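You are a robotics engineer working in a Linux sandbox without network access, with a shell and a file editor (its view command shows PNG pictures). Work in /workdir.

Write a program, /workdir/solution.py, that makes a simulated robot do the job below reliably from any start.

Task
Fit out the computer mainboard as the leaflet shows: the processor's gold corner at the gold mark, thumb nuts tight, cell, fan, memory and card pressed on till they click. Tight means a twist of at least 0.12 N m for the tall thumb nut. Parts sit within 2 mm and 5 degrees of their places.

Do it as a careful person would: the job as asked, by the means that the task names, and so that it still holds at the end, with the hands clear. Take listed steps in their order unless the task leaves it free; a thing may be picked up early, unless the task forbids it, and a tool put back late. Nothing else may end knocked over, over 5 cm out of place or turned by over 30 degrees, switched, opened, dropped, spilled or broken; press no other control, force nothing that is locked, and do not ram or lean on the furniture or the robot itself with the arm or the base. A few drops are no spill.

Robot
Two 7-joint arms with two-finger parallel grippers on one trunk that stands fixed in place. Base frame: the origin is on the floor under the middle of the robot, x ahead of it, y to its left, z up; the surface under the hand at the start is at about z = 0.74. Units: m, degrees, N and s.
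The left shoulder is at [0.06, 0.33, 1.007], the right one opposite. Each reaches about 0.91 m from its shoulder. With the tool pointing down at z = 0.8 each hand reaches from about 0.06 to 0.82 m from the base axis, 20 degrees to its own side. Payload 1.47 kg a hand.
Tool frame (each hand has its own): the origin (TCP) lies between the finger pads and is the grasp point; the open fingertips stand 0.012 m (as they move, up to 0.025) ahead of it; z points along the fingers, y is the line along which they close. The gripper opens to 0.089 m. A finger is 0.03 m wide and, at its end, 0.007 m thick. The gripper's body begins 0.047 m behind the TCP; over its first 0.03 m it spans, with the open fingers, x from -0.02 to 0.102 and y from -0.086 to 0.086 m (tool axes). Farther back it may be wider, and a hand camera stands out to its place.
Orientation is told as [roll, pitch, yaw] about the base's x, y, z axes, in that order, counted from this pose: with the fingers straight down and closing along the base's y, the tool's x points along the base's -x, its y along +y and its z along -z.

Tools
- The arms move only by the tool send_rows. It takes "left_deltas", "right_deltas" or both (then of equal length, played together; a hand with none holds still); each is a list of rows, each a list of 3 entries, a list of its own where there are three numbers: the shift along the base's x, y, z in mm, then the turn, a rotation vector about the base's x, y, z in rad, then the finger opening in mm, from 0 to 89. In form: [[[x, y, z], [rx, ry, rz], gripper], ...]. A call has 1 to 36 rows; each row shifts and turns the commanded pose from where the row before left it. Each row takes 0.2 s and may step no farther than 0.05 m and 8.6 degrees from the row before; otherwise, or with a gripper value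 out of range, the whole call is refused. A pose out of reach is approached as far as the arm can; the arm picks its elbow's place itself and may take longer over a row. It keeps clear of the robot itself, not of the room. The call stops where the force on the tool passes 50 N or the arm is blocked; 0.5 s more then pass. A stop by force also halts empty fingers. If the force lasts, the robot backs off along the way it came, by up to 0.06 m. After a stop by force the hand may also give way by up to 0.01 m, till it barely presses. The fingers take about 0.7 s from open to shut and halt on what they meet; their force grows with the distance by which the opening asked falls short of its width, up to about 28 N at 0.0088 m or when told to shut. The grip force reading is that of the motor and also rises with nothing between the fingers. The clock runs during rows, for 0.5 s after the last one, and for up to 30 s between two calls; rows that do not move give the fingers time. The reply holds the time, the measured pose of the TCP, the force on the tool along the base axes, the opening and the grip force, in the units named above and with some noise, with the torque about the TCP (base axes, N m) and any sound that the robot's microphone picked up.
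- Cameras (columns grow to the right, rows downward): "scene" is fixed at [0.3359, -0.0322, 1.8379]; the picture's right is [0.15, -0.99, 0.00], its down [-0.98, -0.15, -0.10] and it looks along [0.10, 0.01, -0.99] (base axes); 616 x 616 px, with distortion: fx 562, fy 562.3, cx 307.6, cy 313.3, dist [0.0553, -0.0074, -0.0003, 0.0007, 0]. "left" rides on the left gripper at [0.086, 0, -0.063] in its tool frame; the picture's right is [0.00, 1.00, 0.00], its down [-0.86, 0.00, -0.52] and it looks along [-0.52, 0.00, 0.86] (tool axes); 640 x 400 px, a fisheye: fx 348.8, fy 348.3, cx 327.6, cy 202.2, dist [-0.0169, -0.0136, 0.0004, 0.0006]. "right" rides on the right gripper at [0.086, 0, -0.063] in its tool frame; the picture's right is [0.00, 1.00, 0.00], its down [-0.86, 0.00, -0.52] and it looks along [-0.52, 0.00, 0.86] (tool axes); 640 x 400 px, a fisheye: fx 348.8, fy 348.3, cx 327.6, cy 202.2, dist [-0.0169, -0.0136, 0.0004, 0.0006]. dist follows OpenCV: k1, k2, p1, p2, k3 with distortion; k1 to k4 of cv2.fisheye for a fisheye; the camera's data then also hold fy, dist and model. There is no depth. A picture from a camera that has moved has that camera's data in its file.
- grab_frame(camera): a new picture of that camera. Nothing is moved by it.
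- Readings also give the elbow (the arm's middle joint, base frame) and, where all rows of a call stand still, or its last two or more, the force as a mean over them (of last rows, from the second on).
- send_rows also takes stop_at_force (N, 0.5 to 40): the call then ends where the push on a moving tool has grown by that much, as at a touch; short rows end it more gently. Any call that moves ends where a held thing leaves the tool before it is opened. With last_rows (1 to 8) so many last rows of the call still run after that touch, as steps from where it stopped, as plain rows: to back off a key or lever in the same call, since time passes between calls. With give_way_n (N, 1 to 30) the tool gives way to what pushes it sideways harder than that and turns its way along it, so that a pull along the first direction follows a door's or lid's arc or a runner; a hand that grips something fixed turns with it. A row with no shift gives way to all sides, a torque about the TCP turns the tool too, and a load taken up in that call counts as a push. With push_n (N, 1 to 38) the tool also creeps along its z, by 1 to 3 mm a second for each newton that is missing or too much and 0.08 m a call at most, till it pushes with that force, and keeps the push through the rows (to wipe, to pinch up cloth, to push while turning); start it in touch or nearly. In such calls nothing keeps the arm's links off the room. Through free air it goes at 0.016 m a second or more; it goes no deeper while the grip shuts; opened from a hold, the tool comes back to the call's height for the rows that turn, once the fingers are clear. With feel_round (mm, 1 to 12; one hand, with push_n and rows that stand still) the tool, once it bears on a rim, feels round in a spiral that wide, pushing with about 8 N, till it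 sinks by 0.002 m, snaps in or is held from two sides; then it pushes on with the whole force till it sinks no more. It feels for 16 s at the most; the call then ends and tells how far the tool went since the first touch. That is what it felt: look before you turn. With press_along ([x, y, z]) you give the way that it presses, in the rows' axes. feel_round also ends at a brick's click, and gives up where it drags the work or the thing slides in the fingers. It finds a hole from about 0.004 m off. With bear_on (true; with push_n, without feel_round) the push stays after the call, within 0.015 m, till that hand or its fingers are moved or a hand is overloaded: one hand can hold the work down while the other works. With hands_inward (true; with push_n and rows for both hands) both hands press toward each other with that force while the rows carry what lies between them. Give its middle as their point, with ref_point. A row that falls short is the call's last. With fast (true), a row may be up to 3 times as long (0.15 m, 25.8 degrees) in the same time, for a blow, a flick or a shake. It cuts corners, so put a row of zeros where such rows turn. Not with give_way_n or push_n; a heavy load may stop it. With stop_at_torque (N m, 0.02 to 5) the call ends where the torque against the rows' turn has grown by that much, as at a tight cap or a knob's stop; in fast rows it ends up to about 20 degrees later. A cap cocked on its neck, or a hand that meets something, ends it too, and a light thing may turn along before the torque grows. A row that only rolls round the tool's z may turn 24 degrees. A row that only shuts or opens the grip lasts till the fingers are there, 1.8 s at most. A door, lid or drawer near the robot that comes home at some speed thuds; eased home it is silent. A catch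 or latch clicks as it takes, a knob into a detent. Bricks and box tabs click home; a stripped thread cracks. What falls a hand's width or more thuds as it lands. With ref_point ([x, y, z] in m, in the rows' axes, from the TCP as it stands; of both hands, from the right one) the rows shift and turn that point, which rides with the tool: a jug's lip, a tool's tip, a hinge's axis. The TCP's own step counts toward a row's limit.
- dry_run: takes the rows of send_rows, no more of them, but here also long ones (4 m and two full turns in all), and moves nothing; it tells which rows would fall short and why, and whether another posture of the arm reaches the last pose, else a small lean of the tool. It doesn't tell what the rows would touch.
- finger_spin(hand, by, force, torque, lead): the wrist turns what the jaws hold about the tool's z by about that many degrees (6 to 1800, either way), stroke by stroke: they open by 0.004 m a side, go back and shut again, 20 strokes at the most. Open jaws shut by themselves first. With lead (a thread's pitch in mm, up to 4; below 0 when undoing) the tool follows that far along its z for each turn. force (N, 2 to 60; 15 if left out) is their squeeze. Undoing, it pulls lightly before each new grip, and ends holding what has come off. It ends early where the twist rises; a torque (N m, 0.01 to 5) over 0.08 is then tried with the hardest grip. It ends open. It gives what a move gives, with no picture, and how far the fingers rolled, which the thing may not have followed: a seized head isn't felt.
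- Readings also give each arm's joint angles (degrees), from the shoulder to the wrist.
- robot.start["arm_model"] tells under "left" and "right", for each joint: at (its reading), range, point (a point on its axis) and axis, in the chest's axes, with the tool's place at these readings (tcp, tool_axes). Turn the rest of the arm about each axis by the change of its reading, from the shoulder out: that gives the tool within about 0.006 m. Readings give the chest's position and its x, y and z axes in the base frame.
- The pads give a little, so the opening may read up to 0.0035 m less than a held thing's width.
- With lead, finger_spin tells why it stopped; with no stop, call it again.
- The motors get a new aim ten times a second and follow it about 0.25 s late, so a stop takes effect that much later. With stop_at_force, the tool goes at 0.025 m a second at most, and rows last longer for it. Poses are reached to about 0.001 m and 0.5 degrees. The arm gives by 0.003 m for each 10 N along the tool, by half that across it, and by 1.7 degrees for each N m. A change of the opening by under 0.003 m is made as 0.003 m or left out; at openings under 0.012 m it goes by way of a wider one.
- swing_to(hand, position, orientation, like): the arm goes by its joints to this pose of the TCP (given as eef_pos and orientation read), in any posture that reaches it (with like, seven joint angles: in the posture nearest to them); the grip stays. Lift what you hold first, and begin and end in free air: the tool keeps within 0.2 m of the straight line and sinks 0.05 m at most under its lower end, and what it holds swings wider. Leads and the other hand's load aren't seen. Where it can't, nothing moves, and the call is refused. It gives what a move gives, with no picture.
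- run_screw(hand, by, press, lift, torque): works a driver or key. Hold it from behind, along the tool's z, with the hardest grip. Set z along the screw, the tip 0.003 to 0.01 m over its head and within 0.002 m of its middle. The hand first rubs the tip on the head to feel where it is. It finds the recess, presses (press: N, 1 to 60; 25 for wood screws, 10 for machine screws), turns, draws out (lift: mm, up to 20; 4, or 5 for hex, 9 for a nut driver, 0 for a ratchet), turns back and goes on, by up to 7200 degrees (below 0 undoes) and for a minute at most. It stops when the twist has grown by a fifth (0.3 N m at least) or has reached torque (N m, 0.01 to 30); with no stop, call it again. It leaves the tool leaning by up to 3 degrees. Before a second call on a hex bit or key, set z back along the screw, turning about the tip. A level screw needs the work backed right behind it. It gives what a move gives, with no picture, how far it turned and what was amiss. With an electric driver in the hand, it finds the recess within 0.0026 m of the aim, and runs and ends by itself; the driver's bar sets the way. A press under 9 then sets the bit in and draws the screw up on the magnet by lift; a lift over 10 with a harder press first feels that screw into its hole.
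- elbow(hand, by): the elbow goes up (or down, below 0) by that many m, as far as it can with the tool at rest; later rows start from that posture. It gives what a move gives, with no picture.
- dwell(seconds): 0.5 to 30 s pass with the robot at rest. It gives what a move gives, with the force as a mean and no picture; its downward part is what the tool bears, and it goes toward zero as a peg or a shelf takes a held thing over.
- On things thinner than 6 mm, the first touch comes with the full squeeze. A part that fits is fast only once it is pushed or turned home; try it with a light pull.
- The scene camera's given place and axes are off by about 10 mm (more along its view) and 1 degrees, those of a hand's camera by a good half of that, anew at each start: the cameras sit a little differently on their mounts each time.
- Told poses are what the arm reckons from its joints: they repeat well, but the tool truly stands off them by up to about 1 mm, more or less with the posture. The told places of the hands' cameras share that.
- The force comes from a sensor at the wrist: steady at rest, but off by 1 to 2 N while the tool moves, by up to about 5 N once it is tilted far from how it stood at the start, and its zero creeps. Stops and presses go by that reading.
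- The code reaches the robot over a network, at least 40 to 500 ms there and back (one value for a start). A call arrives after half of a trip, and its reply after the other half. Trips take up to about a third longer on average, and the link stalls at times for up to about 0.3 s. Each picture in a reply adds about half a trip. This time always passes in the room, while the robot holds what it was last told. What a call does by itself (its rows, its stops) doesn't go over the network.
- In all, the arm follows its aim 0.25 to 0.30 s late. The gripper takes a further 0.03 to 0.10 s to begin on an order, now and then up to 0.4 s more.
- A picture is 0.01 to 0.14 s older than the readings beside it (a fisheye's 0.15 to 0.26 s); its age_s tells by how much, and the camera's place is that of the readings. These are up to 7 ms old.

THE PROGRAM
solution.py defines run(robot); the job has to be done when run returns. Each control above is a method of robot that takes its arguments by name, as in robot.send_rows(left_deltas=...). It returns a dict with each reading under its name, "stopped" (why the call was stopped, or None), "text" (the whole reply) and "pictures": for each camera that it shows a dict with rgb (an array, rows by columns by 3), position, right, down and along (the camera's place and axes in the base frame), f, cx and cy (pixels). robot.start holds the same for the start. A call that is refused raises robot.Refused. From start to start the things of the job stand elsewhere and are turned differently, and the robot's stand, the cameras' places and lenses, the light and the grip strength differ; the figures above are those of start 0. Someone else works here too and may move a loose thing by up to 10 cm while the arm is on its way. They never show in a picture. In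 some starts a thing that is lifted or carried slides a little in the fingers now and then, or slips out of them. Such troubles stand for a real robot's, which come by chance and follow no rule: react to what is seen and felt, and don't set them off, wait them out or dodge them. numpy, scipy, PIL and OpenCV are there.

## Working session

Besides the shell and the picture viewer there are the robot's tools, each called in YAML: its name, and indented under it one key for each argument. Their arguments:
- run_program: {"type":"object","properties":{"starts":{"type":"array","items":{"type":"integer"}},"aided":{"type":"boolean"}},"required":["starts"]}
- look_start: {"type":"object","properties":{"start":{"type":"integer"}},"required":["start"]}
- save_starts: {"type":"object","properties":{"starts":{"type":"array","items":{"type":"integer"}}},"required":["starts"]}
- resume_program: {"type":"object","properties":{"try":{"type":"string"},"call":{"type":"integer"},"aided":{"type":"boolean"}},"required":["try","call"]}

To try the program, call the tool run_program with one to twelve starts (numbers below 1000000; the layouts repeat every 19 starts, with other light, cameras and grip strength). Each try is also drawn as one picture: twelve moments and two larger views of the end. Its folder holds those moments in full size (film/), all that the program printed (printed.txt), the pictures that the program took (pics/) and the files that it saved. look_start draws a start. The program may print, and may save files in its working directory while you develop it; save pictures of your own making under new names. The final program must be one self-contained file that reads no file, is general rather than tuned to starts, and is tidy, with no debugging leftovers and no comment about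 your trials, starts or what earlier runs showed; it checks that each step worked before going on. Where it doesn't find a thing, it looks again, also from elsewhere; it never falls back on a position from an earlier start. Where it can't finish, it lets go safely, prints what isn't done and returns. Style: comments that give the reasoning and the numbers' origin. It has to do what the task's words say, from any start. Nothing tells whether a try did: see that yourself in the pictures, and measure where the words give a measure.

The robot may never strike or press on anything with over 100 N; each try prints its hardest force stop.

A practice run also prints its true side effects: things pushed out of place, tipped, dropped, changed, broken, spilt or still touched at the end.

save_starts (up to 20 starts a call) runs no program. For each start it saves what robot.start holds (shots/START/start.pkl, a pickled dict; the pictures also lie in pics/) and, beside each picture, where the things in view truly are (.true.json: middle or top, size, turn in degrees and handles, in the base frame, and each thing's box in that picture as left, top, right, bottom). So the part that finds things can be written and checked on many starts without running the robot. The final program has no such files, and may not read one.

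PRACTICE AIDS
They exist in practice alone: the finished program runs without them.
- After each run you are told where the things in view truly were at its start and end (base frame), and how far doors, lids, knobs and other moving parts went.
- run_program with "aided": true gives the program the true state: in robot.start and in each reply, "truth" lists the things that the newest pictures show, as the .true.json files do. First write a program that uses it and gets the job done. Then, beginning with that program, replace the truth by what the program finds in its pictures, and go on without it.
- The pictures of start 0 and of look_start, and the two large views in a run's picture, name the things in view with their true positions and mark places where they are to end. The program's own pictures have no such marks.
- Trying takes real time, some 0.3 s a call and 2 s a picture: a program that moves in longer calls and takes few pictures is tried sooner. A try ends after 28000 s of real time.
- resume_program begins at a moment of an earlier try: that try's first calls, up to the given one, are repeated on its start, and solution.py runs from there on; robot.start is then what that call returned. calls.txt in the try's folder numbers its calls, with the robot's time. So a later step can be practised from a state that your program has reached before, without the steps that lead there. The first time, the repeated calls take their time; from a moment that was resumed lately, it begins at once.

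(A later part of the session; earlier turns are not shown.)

```bash
cd /workdir && sed -n 283,345p src/80_job.py; cat src/40_arm.py
```

```text
            sightings = [(own, shape, lambda change: inv(arm.camera.mount) @ in_tool(change))]
            if foreign:
                sightings.append((foreign, shape, lambda change: inv(foreign.pose) @ shift(*change[6:]) @ arm.pose @ in_tool(change)))
            # The pads leave the thing free to slide and turn only in their own plane.
            change, counts = adjust(sightings, [1.5, 0.3, 2 if foreign else 0.7, 0.4, 2, 0.4, 0.8, 0.8, 0.8])
            return share(counts) - 0.03 * any((x, z, pitch)), in_tool(change), shift(*change[6:])

        # One picture can't tell a slide along the fingers from one across them; two can, even a long one.
        slides = [(0, 0, 0), *(5 * np.eye(3)), *(-5 * np.eye(3))] if foreign else [(0, 0, 0)]
        _, arm.load.pose, mismatch = max((fit(*slide) for slide in slides), key=lambda found: found[0])
        return mismatch @ arm.held.pose

    def show_load(self, arm):
        """Holds the part upright before the other hand's camera, which sees from the side how it sits."""
        helper, side = arm.partner, 1 if arm.name == 'right' else -1
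        tool = turn(z=-yaw_of(inv(arm.load.pose))) @ inv(arm.load.pose)
        tool[:3, 3] = 450, -30 * side, 865
        self.travel(arm, tool)
        helper.jaws = 20.0
        self.travel(helper, shift(450, 95 * side, 840) @ hand(-90 * side, 65))
        self.sight_load(arm, arm.look(), helper.look())
        helper.move(helper.aim @ shift(z=-40))
        self.park(helper)

    # -- Taking a part --------------------------------------------------------

    def easiest(self, things, only_aside=False):
        """Of these parts the one with the easiest plan, and that plan, or None."""
        best = None
        for thing in things:
            places = np.array([shift(*place, SEATS[thing.kind].release) for place in self.free[thing.kind]])
            plan = plan_for(self.scene, self.arms, thing, places, only_aside)
            if plan and (not best or plan.cost < best[1].cost):
                best = thing, plan
            if best and best[1].cost < DETOUR:
                break
        return best

    def choose(self, kind):
        """The part of this kind that is easiest to fit, or else one that is in its way, and its
        plan. Without a plan, the part is to be nudged."""
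        for again, offset in enumerate([None, *SURVEY_SHIFTS]):
            if again:
                # What can't even be nudged may be a false find, so at first it is passed over.
                self.doubted = self.doubted + self.scene.loose(kind) if again == 1 else []
                self.scene.things = [thing for thing in self.scene.things if thing.kind is not kind]
                if kind in self.upset:
                    self.find_on_board(kind)
                if self.missing(kind):
                    self.survey(SURVEY + offset)
            parts = self.scene.loose(kind)
            best = self.easiest(parts)
            if best and self.fumbles < 3:
                return best
            for part in [best[0]] if best else parts:
                if nudge_for(self.scene, self.arms, part):
                    return part, None
            neighbours = [thing for thing in self.scene.things if self.free.get(thing.kind) and thing.kind is not kind
                          and any(gaps(thing.solids, part.solids).min() < 35 for part in parts)]
            best = best or self.easiest(neighbours, only_aside=True)
            if best:
                return best


# ---------------------------------------------------------------------------
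# The arms
# ---------------------------------------------------------------------------

FINGERS_DOWN = np.diag([-1.0, 1.0, -1.0, 1.0])
# The stated place of a hand camera; its axes are the picture's right, down and along.
STATED_MOUNT = shift(86.3, 0, -63) @ turn(y=-31.15) @ turn(z=90)
WIDE_OPEN = 88.0
HOVER = 45.0  # from this high over a grip, the camera sees the part past the fingertips
RIGHTMOST_ELBOW = -390.0  # the wall on the right stands as near as 0.49 m, and the elbow is thick


def hand(yaw, lean=0.0):
    """Tool axes with the fingers down and the camera towards this bearing. A lean turns the
    tool about the line along which it closes, and raises the camera's side."""
    return turn(z=yaw + 180) @ FINGERS_DOWN @ turn(y=lean)


# Out of the other arm's way, and higher than anything on the table.
PARKING = {'left': shift(330, 380, 980) @ hand(0), 'right': shift(330, -320, 980) @ hand(0)}


class Chain:
    """An arm's kinematics, for many postures at once."""

    def __init__(self, start, name):
        model = start['arm_model'][name]
        chest = shift(*np.multiply(start['chest position'], 1000))
        chest[:3, :3] = np.transpose(start['chest axes'])
        self.zero, self.range = np.array(model['at']), np.array(model['range'])
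        self.points = apply(chest, np.multiply(model['point'], 1000))
        self.axes = unit(model['axis'] @ chest[:3, :3].T)
        tool = shift(*np.multiply(model['tcp'], 1000))
        tool[:3, :3] = Rotation.from_matrix(np.transpose(model['tool_axes'])).as_matrix()
        self.tool = chest @ tool
        self.shoulder = self.points[1]

    def forward(self, joints):
        """The tool's poses, and the joints' points and axes."""
        turns = np.radians(joints - self.zero)[..., None] * self.axes
        turns = Rotation.from_rotvec(turns.reshape(-1, 3)).as_matrix().reshape(-1, 7, 3, 3)
        links = np.tile(np.eye(4), (len(joints), 7, 1, 1))
        links[..., :3, :3] = turns
        links[..., :3, 3] = self.points - np.einsum('njab,jb->nja', turns, self.points)
        for j in range(1, 7):
            links[:, j] = links[:, j - 1] @ links[:, j]
        points = np.einsum('njab,jb->nja', links[..., :3, :3], self.points) + links[..., :3, 3]
        return links[:, 6] @ self.tool, points, np.einsum('njab,jb->nja', links[..., :3, :3], self.axes)

    def solve(self, poses):
        """Joint angles for these poses, with the elbow up, where it is clear of the room. NaN
        where a pose is out of reach."""
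        poses = np.asarray(poses).reshape(-1, 4, 4)
        out = poses[:, :3, 3] - 250 * poses[:, :3, 2] - self.shoulder
        bearing = np.degrees(np.arctan2(out[:, 1], out[:, 0]))
        # With the wrist high and near, the elbow is behind the shoulder, and turning the arm inward
        # would swing it out against the wall. So there the upper arm's roll does the turning.
        folded = np.clip((400 - norm(out - 300 * UP, axis=1)) / 50, 0, 1)
        joints = np.tile([0.0, 20, 0, 90, 0, 70, 0], (len(poses), 1))
        joints[:, 2] = folded * (bearing - 10 * np.sign(self.shoulder[1]))
        joints[:, 0] = bearing - joints[:, 2]
        moving = [0, 1, 3, 4, 5]
        for _ in range(25):
            # The last joint only rolls the tool, so first the TCP and the tool's z are met.
            tools, points, axes = self.forward(joints)
            miss = np.c_[poses[:, :3, 3] - tools[:, :3, 3], 300 * (poses[:, :3, 2] - tools[:, :3, 2])]
            if np.abs(miss).max() < 0.05:
                break
            slopes = np.concatenate([np.cross(axes, tools[:, None, :3, 3] - points),
                                     300 * np.cross(axes, tools[:, None, :3, 2])], -1)[:, moving]
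            change = np.linalg.solve(slopes @ slopes.transpose(0, 2, 1) + 100 * np.eye(5), slopes @ miss[..., None])[..., 0]
            joints[:, moving] += np.degrees(change / np.maximum(1, np.abs(change).max(1, keepdims=True) / 0.4))
        x, wanted = tools[:, :3, 0], poses[:, :3, 0]
        joints[:, 6] = np.degrees(np.arctan2(np.sum(np.cross(x, wanted) * axes[:, 6], 1), np.sum(x * wanted, 1)))
        inside = ((joints > self.range[:, 0] + 4) & (joints < self.range[:, 1] - 4)).all(1)
        inside &= points[:, 3, 1] > RIGHTMOST_ELBOW
        joints[~inside | (norm(miss, axis=1) > 0.5)] = np.nan
        return joints


class Camera:
    def __init__(self):
        self.mount = STATED_MOUNT
        self.balance = np.ones(3, np.float32)


class Setback(Exception):
    """A step has gone wrong, but may be tried anew."""


class Slipped(Setback):
    def __init__(self, thing):
        super().__init__(f'the {thing.kind.name} has slipped out of the fingers')
        self.thing = thing


class Arm:
    """One arm with its hand camera, its latest readings and what it holds."""

    def __init__(self, robot, name):
        self.robot, self.name, self.partner = robot, name, None
        self.chain, self.camera = Chain(robot.start, name), Camera()
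        self.parking = PARKING[name]
        self.too_high = 0.0  # by so much its heights read too high
        self.load = self.grip = None  # the held thing, in the tool's frame, and how it is held
        self.clicks = 0
        self.take_readings(robot.start)
        self.aim = self.pose  # the commanded pose, from which the rows count
        self.jaws = min(self.opening, WIDE_OPEN)  # the commanded opening

    def take_readings(self, reply):
        def reading(key):
            return np.array(reply[f'{self.name}_{key}'], float)

        self.pose = shift(*1000 * reading('eef_pos') - self.too_high * UP)
        self.pose[:3, :3] = Rotation.from_euler('xyz', reading('orientation'), degrees=True).as_matrix()
        self.pose = self.pose @ FINGERS_DOWN
        self.opening, self.joints, self.force = 1000 * reading('opening'), reading('joint angles'), reading('ft_force')

    def read(self, reply, pushed=False):
        """Takes in the reply to a move of this arm, and tells why it was stopped, if it was."""
        for arm in self, self.partner:
            arm.take_readings(reply)
        self.clicks += bool(re.search('heard:.*(snap|click)', reply['text']))
        # A stop or a push moves the commanded pose, too.
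        if reply['stopped'] or pushed:
            self.aim = self.pose
        for arm in self, self.partner:
            # The pads give by 3.5 mm at the most, and empty jaws shut farther.
            if arm.load and (arm.opening < arm.grip.width - 4.5 or arm is self and 'left the tool' in str(reply['stopped'])):
                thing, arm.load = arm.held, None
                raise Slipped(thing)
        return reply['stopped']

    def count_heights_from(self, too_high):
        self.too_high += too_high
        self.pose, self.aim = shift(z=-too_high) @ self.pose, shift(z=-too_high) @ self.aim

    @property
    def held(self):
        return Thing(self.load.kind, self.pose @ self.load.pose)

    @property
    def solids(self):
        return solids(self.pose, gripper(self.opening))

    def solids_at(self, tools):
        """The hand and its load at these poses."""
        if not self.load:
            return solids(tools, gripper(max(self.jaws, self.opening), min(self.jaws, self.opening)))
        return np.concatenate([solids(tools, gripper(self.opening)),
                               solids(tools @ self.load.pose, self.load.kind.shape.boxes)], -3)

    def look(self):
        picture = self.robot.grab_frame(camera=self.name)['pictures'][self.name]
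        # The camera's axes are told to more digits than the tool's angles.
        axes = np.transpose([picture[key] for key in ('right', 'down', 'along')])
        tool = self.pose.copy()
        tool[:3, :3] = Rotation.from_matrix(axes).as_matrix() @ STATED_MOUNT[:3, :3].T
        return View(picture, tool, self.opening, self.camera)

    def reaches(self, poses):
        return np.isfinite(self.chain.solve(poses)[:, 0])

    def raised(self, pose, z):
        """This pose at least so high, and drawn in or out as far as the arm's reach then demands."""
        inward = unit((self.chain.shoulder - place_of(pose)) * [1, 1, 0])
        poses = [shift(*(by * inward + max(0, z - pose[2, 3]) * UP)) @ pose for by in (0, 10, 25, 50, 90, -30, -70, -120)]
        return poses[self.reaches(poses).argmax()]

    def rows(self, start, end, pace=40.0):
        """The rows of a straight move, with this many mm in each."""
        travel, rotation = place_of(end) - place_of(start), turn_between(start, end)
        count = int(np.ceil(max(norm(travel) / pace, np.degrees(norm(rotation)) / 8, 1e-3)))
        return [[(travel / count).tolist(), (rotation / count).tolist(), self.jaws]] * count

    def still(self, count=1):
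        return [[[0, 0, 0], [0, 0, 0], self.jaws]] * count

    def send(self, rows, **options):
        """Plays the rows, and tells whether one of the stops in the options has ended them."""
        for first in range(0, len(rows), 36):
            for travel, rotation, _ in rows[first:first + 36]:
                self.aim = shift(*place_of(self.aim) + travel) @ turn(*np.degrees(rotation)) @ shift(*-place_of(self.aim)) @ self.aim
            reply = self.robot.send_rows(**{f'{self.name}_deltas': rows[first:first + 36]}, **options)
            if self.read(reply, 'push_n' in options):
                if not options:
                    raise Setback(f'the {self.name} arm was {reply["stopped"]}')
                return True
        return False

    def move(self, *way, pace=40.0, **options):
        """Goes through these poses."""
        rows = [row for a, b in zip((self.aim, *way), way) for row in self.rows(a, b, pace)]
        return self.send(rows + self.still(2), **options)

    def steer(self, pose, pace=40.0, **options):
        """Goes on to this pose from the measured one. Friction leaves the arm about 0.6 mm behind
        its aim, so this is more exact than move, as long as the arm keeps its direction."""
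        return self.send(self.rows(self.pose, pose, pace) + self.still(2), **options)

    def orbit(self, centre, angle, rise, count, **options):
        """Turns about the vertical through the centre, in so many rows."""
        about = shift(*place_of(centre))
        way = [about @ shift(z=rise * part) @ turn(z=angle * part) @ inv(about) @ self.aim for part in np.linspace(0, 1, count + 1)]
        rows = [[(place_of(b) - place_of(a)).tolist(), [0, 0, np.radians(angle / count)], self.jaws] for a, b in zip(way, way[1:])]
        return self.send(rows + self.still(), **options)

    def swing(self, joints):
        """Goes by its joints to this posture, and tells whether the robot found a way there."""
        pose = self.chain.forward(joints[None])[0][0]
        angles = Rotation.from_matrix((pose @ FINGERS_DOWN)[:3, :3]).as_euler('xyz', degrees=True)
        try:
            reply = self.robot.swing_to(hand=self.name, position=((place_of(pose) + self.too_high * UP) / 1000).tolist(),
                                        orientation=angles.tolist(), like=joints.tolist())
        except self.robot.Refused:
            return False
        self.aim = pose
        if self.read(reply):
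            raise Setback(f'the {self.name} arm was {reply["stopped"]}')
        return True

    def set_jaws(self, opening):
        self.jaws = float(np.clip(opening, 0, WIDE_OPEN))
        self.read(self.robot.send_rows(**{f'{self.name}_deltas': self.still(3)}))

    def take_hold(self, thing, grip):
        """Shuts the jaws on the thing, and tells whether they found its width."""
        self.set_jaws(grip.shut)
        if not -3.5 < self.opening - grip.width < 2:
            return False
        # The jaws centre the thing and square it up; a shift and a turn in their own plane remain.
        miss = inv(self.pose) @ thing.pose @ grip.pose
        miss = shift(miss[0, 3], 0, miss[2, 3]) @ turn(y=np.degrees(np.arctan2(miss[0, 2], miss[2, 2])))
        self.load, self.grip = Thing(thing.kind, miss @ inv(grip.pose)), grip
        return True

    def release(self, opening):
        self.load = None
        self.set_jaws(opening)

    def leave(self, opening):
        """Lets go of a part that has been set down, and rises clear of it."""
        self.release(opening)
        # Fingertips that stand on the processor's rim would catch its edges and draw it up.
        if self.grip.play < 6:
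            self.move(shift(z=3) @ self.pose, pace=1.5)
            self.set_jaws(self.grip.width + 16)
        self.move(shift(z=10) @ self.pose, pace=3)
        self.move(shift(z=HOVER - 10) @ self.aim)

    def press(self, limit):
        """Pushes down till something clicks, or with this force, and tells whether it did."""
        clicks, unloaded, start = self.clicks, self.force, self.pose
        outward = unit((place_of(self.pose) - self.chain.shoulder) * [1, 1, 0])
        for _ in range(25):
            force = self.force - unloaded
            # A part clicks a millimetre or two before it is home, so it is pushed on firmly.
            if force[2] > (16 if self.clicks > clicks else limit):
                break
            # The joints give so that a push downward also pushes outward and tilts the tool, which
            # would jam the part. So the aim gives way to the side force, a fifth of each step goes
            # inward, and the tilt is taken back.
            down = 3.0 if force[2] > 3 else 1.5
            travel = 0.2 * force * [1, 1, 0] - down * (UP + 0.2 * outward * (force[2] > 2))
            rotation = 0.5 * turn_between(self.pose, start) * [1, 1, 0]
            self.send([[(travel / 2).tolist(), (rotation / 2).tolist(), self.jaws]] * 2 + self.still())
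        self.move(self.pose, pace=4)
        return self.clicks > clicks
```

```bash
cd /workdir && cat src/70_plan.py; cat src/30_models.py
```

```text
# ---------------------------------------------------------------------------
# What is where, and how a part gets to its place
# ---------------------------------------------------------------------------


class Scene:
    def __init__(self):
        self.board = None
        self.things = []  # all that lies about
        self.mounted = []  # the kind of each fitted part, and its pose on the board
        self.snags = []  # the tool's poses at which a grip has failed

    def fitted(self):
        return [Thing(kind, self.board @ place) for kind, place in self.mounted]

    def known(self, but=None):
        if self.board is None:
            return []
        return [Thing(MAINBOARD, self.board), *self.fitted(), *(thing for thing in self.things if thing is not but)]

    def loose(self, kind):
        return [thing for thing in self.things if thing.kind is kind]

    def solids(self, but=None):
        table = solids(shift(z=TABLE_Z), [box(-2000, 2000, -2000, 2000, -1000, 0)])
        return np.concatenate([table, *(thing.solids for thing in self.known(but))])

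    def floor(self, place):
        """The height of the table, board, mat or pedestal at this place. Pegs and clips carry nothing."""
        z = TABLE_Z + TRAY * (np.abs(apply(inv(self.board), [*place[:2], TABLE_Z])[:2]).max() < 96)
        for mat in (thing for thing in self.things if thing.kind in MATS):
            x, y, _ = apply(inv(mat.pose), [*place[:2], TABLE_Z])
            for low, high in mat.kind.shape.boxes:
                if min((high - low)[:2]) > 11 and low[0] - 2 < x < high[0] + 2 and low[1] - 2 < y < high[1] + 2:
                    z = max(z, TABLE_Z + high[2])
        return z

    def settle(self, thing):
        """Corrects what the pictures tell badly of a part: its tilt, which side is up, and its height."""
        kind, rest = thing.kind, thing.rest
        if rest.flat:
            support = shift(*thing.foot) @ turn(z=yaw_of(thing.pose @ inv(rest.pose)))
            flat = fitted_to([], Thing(kind, support @ rest.pose, rest.flat), self.floor, thing.views)
            if flat and flat.share > thing.share - 0.07:
                thing.pose = flat.pose
        if rest.flat and kind is CELL and not rest.leaning and shows_plus(thing) != (thing.pose[2, 2] > 0):
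            rests = kind.propped if rest.propped else kind.fallen
            thing.pose, thing.rest = thing.pose @ over(3.2), rests[int(thing.pose[2, 2] > 0)]
        supports = self.solids()[:2]
        thing.pose = shift(z=np.clip(-gaps(thing.solids, supports).min() - 0.3, 0, 4)) @ thing.pose
        return thing


def effort(arm, tools, boxes, obstacles):
    """How awkward each of these tool poses is for work from above; infinite where impossible."""
    cost = np.full(len(tools), np.inf)
    upright = np.flatnonzero((tools[:, 2, 2] < -0.65) & (np.abs(tools[:, 2, 1]) < 0.25))
    if not len(upright):
        return cost
    tools = tools[upright]
    # The arm also has to come in from above, and to have some reach left for corrections.
    above = tools.copy()
    above[:, :3, 3] += 6 * unit((tools[:, :3, 3] - arm.chain.shoulder) * [1, 1, 0]) + HOVER * UP
    joints = arm.chain.solve([tools, above]).reshape(2, -1, 7)
    stretched = np.maximum(40 - joints[..., 3].min(0), 0) / 15
    wound_up = np.maximum(np.abs(joints[0, :, 6]) - 100, 0) / 50
    room = gaps(solids(tools, boxes), obstacles, 4).min(1)
    tight = np.sum((4 - room) ** 2, 1) / 4
    # The wrist keeps clear of the other arm, and of the wall on the right.
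    wrists = tools[:, :2, 3] - 250 * tools[:, :2, 2]
    barred = (room.min(1) < 0) | (wrists[:, 1] < np.minimum(tools[:, 1, 3], -350) - 20)
    for name, parking in PARKING.items():
        barred |= (name != arm.name) & (norm(wrists - parking[:2, 3], axis=1) < 220)
    cost[upright] = np.where(barred | np.isnan(stretched), np.inf, stretched + wound_up + tight + 15 * np.abs(tools[:, 2, 1]))
    return cost


def choices(arms, kind, poses, grips, obstacles, releasing=False, snags=()):
    """For each arm and grip that can do it, the least effort to hold a part at one of these
    poses, and that pose, turned by whichever of the part's symmetries suits."""
    poses = (np.array(poses)[:, None] @ kind.turns).reshape(-1, 4, 4)
    best = {}
    for arm, grip in itertools.product(arms, grips):
        tools = poses @ grip.pose
        cost = effort(arm, tools, gripper(grip.release if releasing else grip.open, grip.width), obstacles)
        for snag in snags:  # what has failed is rather tried from another side
            cost += 3 * ((norm(tools[:, :3, 3] - place_of(snag), axis=1) < 15) & (tools[:, :3, 1] @ snag[:3, 1] > 0.85))
        if np.isfinite(cost.min()):
            best[arm, grip] = cost.min() + grip.cost, poses[cost.argmin()]
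    return best


def meeting(giver, offer, taker, hold, kind, obstacles):
    """The effort of the easiest hand-over, and the part's pose at it as the giver's grip and as
    the taker's counts it. The tools lean equally to both sides, each towards its own arm."""
    holds = kind.turns @ hold.pose
    between = gaps(solids(holds, gripper(hold.open, hold.width)), solids(offer.pose, gripper(offer.open, offer.width)), 10)
    room = between.min((1, 2))
    best = np.inf, None, None
    if room.max() < 2:
        return best
    own, other = offer.pose[:3, 2], holds[:, :3, 2]
    across = unit(own - other) * (1 if giver.name == 'right' else -1)
    down = unit(np.cross(np.cross(across, own + other - 0.01 * offer.pose[:3, 0]), across))
    upright = np.tile(np.eye(4), (len(holds), 1, 1))
    upright[:, :3, :3] = np.stack([np.cross(across, -down), across, -down], 1)
    upright[:, :3, 3] = -np.einsum('nij,nj->ni', upright[:, :3, :3], (holds[:, :3, 3] + place_of(offer.pose)) / 2)
    # Before the board's near edge both arms reach well, and nothing would fall on the board.
    for extra, (x, z, yaw) in enumerate(itertools.product((420, 470), (850, 900), (0, 25, -25))):
        poses = shift(x, 0, z) @ turn(z=yaw) @ upright
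        cost = np.where(room < 2, np.inf, (10 - room) / 4 + extra / 10)
        for arm, tools, grip in (giver, poses @ offer.pose, offer), (taker, poses @ holds, hold):
            joints = arm.chain.solve([tools, tools @ shift(z=-80)]).reshape(2, -1, 7)
            cost += np.nan_to_num(np.maximum(np.abs(joints[..., 6]).max(0) - 100, 0) / 50, nan=np.inf)
            cost[gaps(solids(tools, gripper(grip.open)), obstacles).min((1, 2)) < 20] = np.inf
        if cost.min() < best[0]:
            best = cost.min(), poses[cost.argmin()], poses[cost.argmin()] @ kind.turns[cost.argmin()]
        if best[0] < (10 - room.max()) / 4 + 1:
            break
    return best


class Plan:
    """A part is taken at the start by an arm with a grip, perhaps handed over, and put down at
    the goal: its place on the board if the plan is final, else a better place on the table."""

    def __init__(self, cost, arm, grip, start, goal, handover=None, final=True):
        self.cost, self.arm, self.grip, self.start, self.goal = cost, arm, grip, start, goal
        self.handover, self.final = handover, final


def direct_plan(kind, takes, puts, obstacles):
    """The easiest plan that joins one of the ways to take a part to one of those to fit it."""
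    best = Plan(np.inf, *[None] * 4)
    for (arm, grip), (cost, start) in sorted(takes.items(), key=lambda item: item[1][0]):
        for (other, hold), (more, goal) in sorted(puts.items(), key=lambda item: item[1][0]):
            if cost + more >= best.cost:
                break
            if other is arm and hold is grip:
                best = Plan(cost + more, arm, grip, start, goal)
            elif other is not arm and grip.use == OFFER:
                passing, given, taken = meeting(arm, grip, other, hold, kind, obstacles)
                if cost + more + passing < best.cost:
                    best = Plan(cost + more + passing, arm, grip, start, goal, (hold, given, taken))
    return best


def free_spots(scene, but):
    """Places on the table within easy reach of both arms, those with the most room first."""
    spots = at_height(lattice(340, 560, -240, 240, 20).reshape(-1, 2), TABLE_Z)
    probes = solids([shift(*spot) for spot in spots], [box(-1, 1, -1, 1, 1, 3)])
    room = gaps(probes, scene.solids(but)[1:], 90).min((1, 2))
    return spots[np.argsort(norm(spots[:, :2] - (440, 0), axis=1) / 20 - room)]


def resting_place(scene, arm):
    """A pose in which the arm can lay down what it holds: as such a part lies, or else on its foot."""
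    kind, spot = arm.load.kind, shift(*free_spots(scene, None)[0])
    for rest in [rest.pose for rest in kind.fallen] + [np.eye(4)]:
        poses = np.array([spot @ turn(z=yaw) @ rest @ turned for yaw in range(0, 360, 30) for turned in kind.turns])
        cost = effort(arm, shift(z=4) @ poses @ inv(arm.load.pose), gripper(arm.grip.open, arm.grip.width), scene.solids())
        if np.isfinite(cost.min()):
            return poses[cost.argmin()]
    # It is held so askew that none of these can be had.
    upright = spot @ hand(0) @ arm.load.pose
    return shift(z=TABLE_Z - heights(solids(upright, kind.shape.boxes))[0].min()) @ upright


DETOUR = 8.0  # the effort that putting a part down and taking it anew is worth


def plan_for(scene, arms, thing, places, only_aside=False):
    """The easiest plan to get this part to one of these places on the board, or None."""
    kind, obstacles = thing.kind, scene.solids(but=thing)
    grips = [grip for grip in GRIPS[kind] if grip.use != MAKESHIFT]
    spot = shift(*free_spots(scene, thing)[0])
    upside_down = tilt_of(thing.pose) > 140
    if upside_down:  # it is turned over from hand to hand, and laid down to be looked at anew
        goals = [spot @ shift(z=3) @ turn(z=yaw) for yaw in range(0, kind.symmetry, 45)]
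        puts = choices(arms, kind, goals, [grip for grip in grips if grip.use != OFFER and not grip.feel], obstacles)
    else:
        puts = choices(arms, kind, scene.board @ places, [grip for grip in grips if grip.use == FIT], obstacles, True)
    for at_hand in grips, [grip for grip in GRIPS[kind] if grip.use == MAKESHIFT]:
        takes = choices(arms, kind, [thing.pose], at_hand, obstacles, snags=scene.snags)
        best = direct_plan(kind, {} if only_aside or thing.rest.leaning else takes, puts, obstacles)
        best.final = not upside_down
        for (arm, grip), (cost, start) in sorted(takes.items(), key=lambda item: item[1][0])[:3]:
            if cost + DETOUR >= best.cost:
                break
            # The part keeps the side up that it has.
            lying = thing.rest.pose @ inv(thing.pose) @ start
            for yaw in range(0, 360, 45):
                goal = spot @ turn(z=yaw) @ lying
                down = effort(arm, np.array([shift(z=0.5) @ goal @ grip.pose]), gripper(grip.open, grip.width), obstacles)[0]
                if cost + down + DETOUR < best.cost:
                    at_rest = spot if thing.rest.leaning else goal
                    onward = direct_plan(kind, choices(arms, kind, [at_rest], grips, obstacles), puts, obstacles)
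                    # An upright stick would fall over on the table, which costs a hand-over.
                    total = cost + down + onward.cost + DETOUR * (3 if kind is STICK and tilt_of(goal) < 45 else 1)
                    if total < best.cost:
                        best = Plan(total, arm, grip, start, goal, final=False)
        if np.isfinite(best.cost):
            return best
    return None


def nudge_for(scene, arms, thing):
    """The best way to push a part that no hand can take, or to tip it over, with a fingertip:
    the arm, its opening, and the tool's first and last pose. None if there is no way."""
    obstacles = scene.solids(but=thing)
    bottom, top = np.min(heights(thing.solids)), np.max(heights(thing.solids))
    walls = obstacles[heights(obstacles)[1] > bottom + 4]
    best, back = (np.inf, None), np.arange(2, 110, 2.0)
    for bearing in range(0, 360, 15):
        ahead = turn(z=bearing)[:3, 0]
        path = np.array([shift(*by * ahead) @ thing.pose for by in range(0, 31, 5)])
        room = gaps(solids(path, thing.kind.shape.boxes), walls, 20).min((1, 2))
        steps = np.cumprod(room > min(room[0], 0) - 1).sum() - 1
        if steps < 2:
            continue
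        for yaw, opening, z in itertools.product(ALL_ROUND, (0, 40, WIDE_OPEN), (bottom + 1.5, (bottom + top) / 2, top - 2.5)):
            # The fingertip is drawn back from the part's middle till it is clear of it.
            tool = shift(*thing.middle[:2], z) @ hand(bearing + yaw) @ shift(0, -(opening / 2 + 3.5) * (opening > 0), -tip_z(opening))
            tools = np.tile(tool, (len(back), 1, 1))
            tools[:, :3, 3] -= back[:, None] * ahead
            first = tools[(gaps(solids(tools, gripper(opening)), thing.solids, 2).min((1, 2)) > 1.5).argmax()]
            way = np.array([shift(*by * ahead) @ first for by in np.linspace(0, 5 * steps + 2, 4)])
            tried = sum(apart(first, snag)[0] < 8 for snag in scene.snags)
            for arm in arms:
                if 6 * tried - room[steps] < best[0]:
                    cost = effort(arm, way, gripper(opening), obstacles).max() + 6 * tried - room[steps]
                    if cost < best[0]:
                        best = cost, (arm, opening, way[0], way[-1])
    return best[1]
# ---------------------------------------------------------------------------
# The things, as measured in calibrated close-ups
# ---------------------------------------------------------------------------

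TABLE_Z = 740.0
TRAY = 16.4  # from the table to the board's green top, whose middle is the board's origin
SOCKET = np.array([-18.0, 32.0])
STUDS = [SOCKET + (x, y) for y in (37.5, -37.5) for x in (37.5, -37.5)]
STUD_TOP = 26.0
HOLDER = np.array([-58.0, -42.0])
MEMORY_SLOTS = (54.0, 73.0)
CARD_SLOT = -78.0


def board_shape():
    shape = Shape(box(-106, 106, -106, 106, -TRAY, 0), box(-95, -78, -12, 85, 0, 27), box(83, 94, -31, 23, 0, 12),
                  box(-20, 14, -52, -28, 0, 8), box(-72, -64, 6, 59, 0, 7), box(-47, 9, 79, 87, 0, 5),
                  box(-71, 25, -82, -74, 0, 7), box(33, 47, -79, -57, 0, 6.5), box(-38, 2, 12, 52, 0, 2.9),
                  *(box(x - 2, x + 2, -49, -35, 0, 2.4) for x in (-68, -48)),
                  *(box(-66, -50, y - 3, y + 3, 0, 2.4) for y in (-51, -33)),
                  *(box(x - 3.6, x + 3.6, -50, 95, 0, 6.2) for x in MEMORY_SLOTS),
                  *(box(x - 2.5, x + 2.5, y - 2.5, y + 2.5, 0, STUD_TOP) for x, y in STUDS))
    shape.prism(square(0, 0, 94.8), -1.6, 0, GREEN, 6)
    shape.patch([(-49.2, 0.8), (-37.5, 0.8), (-49.2, 12.5)], 0, GOLD, 1.5)
    shape.patch(square(*SOCKET, 17.7), 3.1, GOLD, 2.5).patch(square(*SOCKET, 5.5), 3.1, -GOLD)
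    shape.prism(circle(*HOLDER, 12.1), 0, 2.9, -GREEN).patch(rect(-63.2, -52.8, -44.2, -39.8), 1, LIGHT, 1.5)
    for x, y in [(-68, 10 + 9 * k) for k in range(6)] + [(36, -60), (44, -68), (36, -76)]:
        shape.patch(circle(x, y, 3.15, 12), 6.5, LIGHT)
    for chip in square(62, -77, 7), rect(74, 81, -80, -72), rect(22, 32, -44, -36), square(-79.5, -55.5, 4.5):
        shape.prism(chip, 0, 0.8, -GREEN)
    shape.patch(rect(83.3, 93.6, -30.5, 22.5), 11.8, LIGHT, 3)
    for x in MEMORY_SLOTS:
        shape.patch(rect(x - 3.75, x + 3.75, 90.7, 95.1), 9.6, LIGHT, 1.5)
    shape.patch(rect(-70.7, -66.4, -81.8, -74.2), 9.6, LIGHT, 1.5)
    shape.prism(rect(-66.4, 24.9, -81.7, -74.3), 0, 6.7, BLUE, 4).prism(rect(-20.2, 14.1, -51.7, -28.3), 0, 8, BLUE, 3)
    return shape


BOARD = board_shape()


# Each part has its origin in the middle of its foot, and the board's axes when it is fitted.


def processor_shape():
    shape = Shape(box(-18.75, 18.75, -18.75, 18.75, 0, 1.3), box(-15, 15, -15, 15, 0, 4.4))
    shape.prism(square(0, 0, 18.75), 0, 1.3, GREEN).patch(square(0, 0, 15.1), 4.4, LIGHT)
    shape.add(Shape().patch(square(0, 0, 18.75), 0, ANY), over(0))
    shape.patch([(-14, -14), (-6, -14), (-14, -6)], 4.4, GOLD, 1)
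    return shape.patch([(-18.8, -18.8), (-9, -18.8), (-18.8, -9)], 1.3, GOLD, 1.5)


def cell_shape():
    face = Shape().patch(circle(0, 0, 10.1), 3.2, ANY)
    return Shape(*disc(10, 0, 3.2)).add(face, np.eye(4)).add(face, over(3.2))


def spacer_shape():
    end = Shape().patch(circle(0, 0, 6.05, 16), 12, ANY).patch(circle(0, 0, 2.7, 16), 12, DARK)
    return Shape(*disc(6, 0, 12)).add(end, np.eye(4)).add(end, over(12)).prism(circle(0, 0, 6, 16), 0, 12, ANY, 3)


def sink_shape():
    shape = Shape(box(-28, 28, -28, 28, 0, 33.6)).prism(rect(-27.6, 27.6, -28, 28), 6.3, 33.6, ANY, 4)
    for x in (-13.75, 0, 13.75):  # three of the 21 fins, to tell which way they run
        shape.patch(rect(x - 0.7, x + 0.7, -14, 14), 33.6, LIGHT, 4)
    corner = Shape(box(31, 44, 31, 44, 4.6, 6.3), box(26, 35, 26, 35, 4.6, 6.3), box(20.3, 23.7, 20.3, 23.7, 33, 39))
    corner.patch(circle(37.5, 37.5, 2.95, 12), 6.3, ANY).patch(circle(37.5, 37.5, 7, 16), 6.3, ANY)
    corner.prism(circle(22, 22, 1.7, 8), 33.6, 37.5, RED, 1.2)
    for quarter in range(4):
        shape.add(corner, turn(z=90 * quarter))
    return shape


def fan_shape():
    outline = [p[:2] for k in range(4) for p in apply(turn(z=90 * k), [(27.9, 24, 0), (26.7, 26.7, 0), (24, 27.9, 0)])]
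    shape = Shape(box(-28, 28, -28, 28, 0, 15)).prism(outline, 0, 15, DARK, 3).patch(circle(0, 0, 8.1), 14.1, BLUE)
    for x, y in square(0, 0, 22):
        hole = Shape().patch(circle(x, y, 2.3, 8), 15, DARK)
        shape.add(hole, np.eye(4)).add(hole, over(15))
    return shape


def nut_shape():
    shape = Shape(*disc(4.9, 0, 33), *disc(8.85, 33, 45))
    shape.add(Shape().patch(circle(0, 0, 2.4, 8), 0, DARK), over(0))
    return shape.prism(circle(0, 0, 4.9, 16), 0, 33, ANY).prism(circle(0, 0, 8.85), 33, 45, ANY)


def stick_shape():
    shape = Shape(box(-3.4, 3.4, -63.5, 63.5, 7.7, 33.5), box(-0.7, 0.7, -66.5, 66.5, 0, 12))
    shape.prism(rect(-3.4, 3.4, -63.5, 51.6), 7.7, 33.3, RED, 4).prism(rect(-3.5, 3.5, 51.6, 63.6), 7.7, 33.5, LIGHT, 1.5)
    face = Shape().patch(rect(-30.7, 30.7, 13.4, 28.1), 3.4, -RED, 3).patch(rect(-65, 65, 0.5, 3.6), 0.7, GOLD, 5)
    return shape.add(face, turn(z=90) @ turn(x=90)).add(face, turn(z=-90) @ turn(x=90))


def card_shape():
    """Drawn as it lies on its back, with the gold edge on y = 0, and then stood up."""
    bodies = box(-9.6, 26.2, -48.2, -20.3, 0, 8.5), box(-55.7, -37.9, -39.2, -22.1, 0, 13.1), box(-57.3, -55.8, -62, -10, -1.3, 15.4)
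    flat = Shape(box(-56, 42.1, -52.4, -10, -0.8, 0.8), box(-42.1, 42.1, -10, 0, -0.8, 0.8), *bodies)
    flat.prism([(-56, -52.4), (42.1, -52.4), (42.1, 0), (-42.1, 0), (-42.1, -10), (-56, -10)], -0.8, 0.8, BLUE, 3)
    flat.prism(rect(-9.6, 26.2, -48.2, -20.3), 0.8, 8.5, -BLUE, 3).prism(rect(-29.7, -18.1, -26, -16.4), 0.8, 2.4, -BLUE)
    flat.patch(rect(-55.7, -37.9, -39.2, -22.1), 13.1, LIGHT).patch(rect(-57.3, -55.8, -62, -10), 15.4, LIGHT, 3)
    flat.add(Shape().patch(rect(-57.3, -55.8, 10, 62), 1.3, LIGHT, 3), turn(x=180))
    flat.prism(rect(-27.4, 40.8, -4, -1.1), -0.9, 0.9, GOLD, 3)
    return Shape().add(flat, turn(x=-90))


MAT = unit(DARK - GOLD)  # darker and greyer than the table


def peg_mat_shape():
    shape = Shape(box(-100, 100, -105, 105, 0, 4), box(43, 67, -80, -56, 4, 11), box(-36, -24, -74, -62, 4, 11))
    shape.prism(rect(-100, 100, -105, 105), 0, 4, MAT, 8)
    for x, (y, top) in itertools.product((-72, -24, 24, 72), ((0, 12), (68, 17))):
        shape.add(Shape(box(-2, 2, -2, 2, 4, top)).prism(circle(0, 0, 2, 8), 4, top, DARK, 1.5), shift(x, y))
    return shape


def clip_mat_shape():
    """It looks the same from both ends, so its clips are put at both."""
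    clips = [box(x - 5, x + 5, -15, 15, 4, 12) for x in (-74, -31, 31, 74)]
    return Shape(box(-95, 95, -80, 80, 0, 4), *clips).prism(rect(-95, 95, -80, 80), 0, 4, MAT, 8)


# The leaflet is an A3 sheet that leans back by 30 degrees. Its origin is the middle of its
# foot, its x runs up the sheet, and the box takes in the stand behind it.
LEAFLET_LEAN = turn(y=-60)


def leaflet_shape():
    shape = Shape(box(0, 300, -211, 211, -130, 0))
    for a, b, outward in [((0, 210), (0, -210), (-1, 0)), ((0, 210), (150, 210), (0, 1)), ((0, -210), (150, -210), (0, -1))]:
        shape.edge([*a, 0], [*b, 0], [*outward, 0], UP, np.zeros(3), unit(LIGHT - GOLD), 10)
    return shape
```

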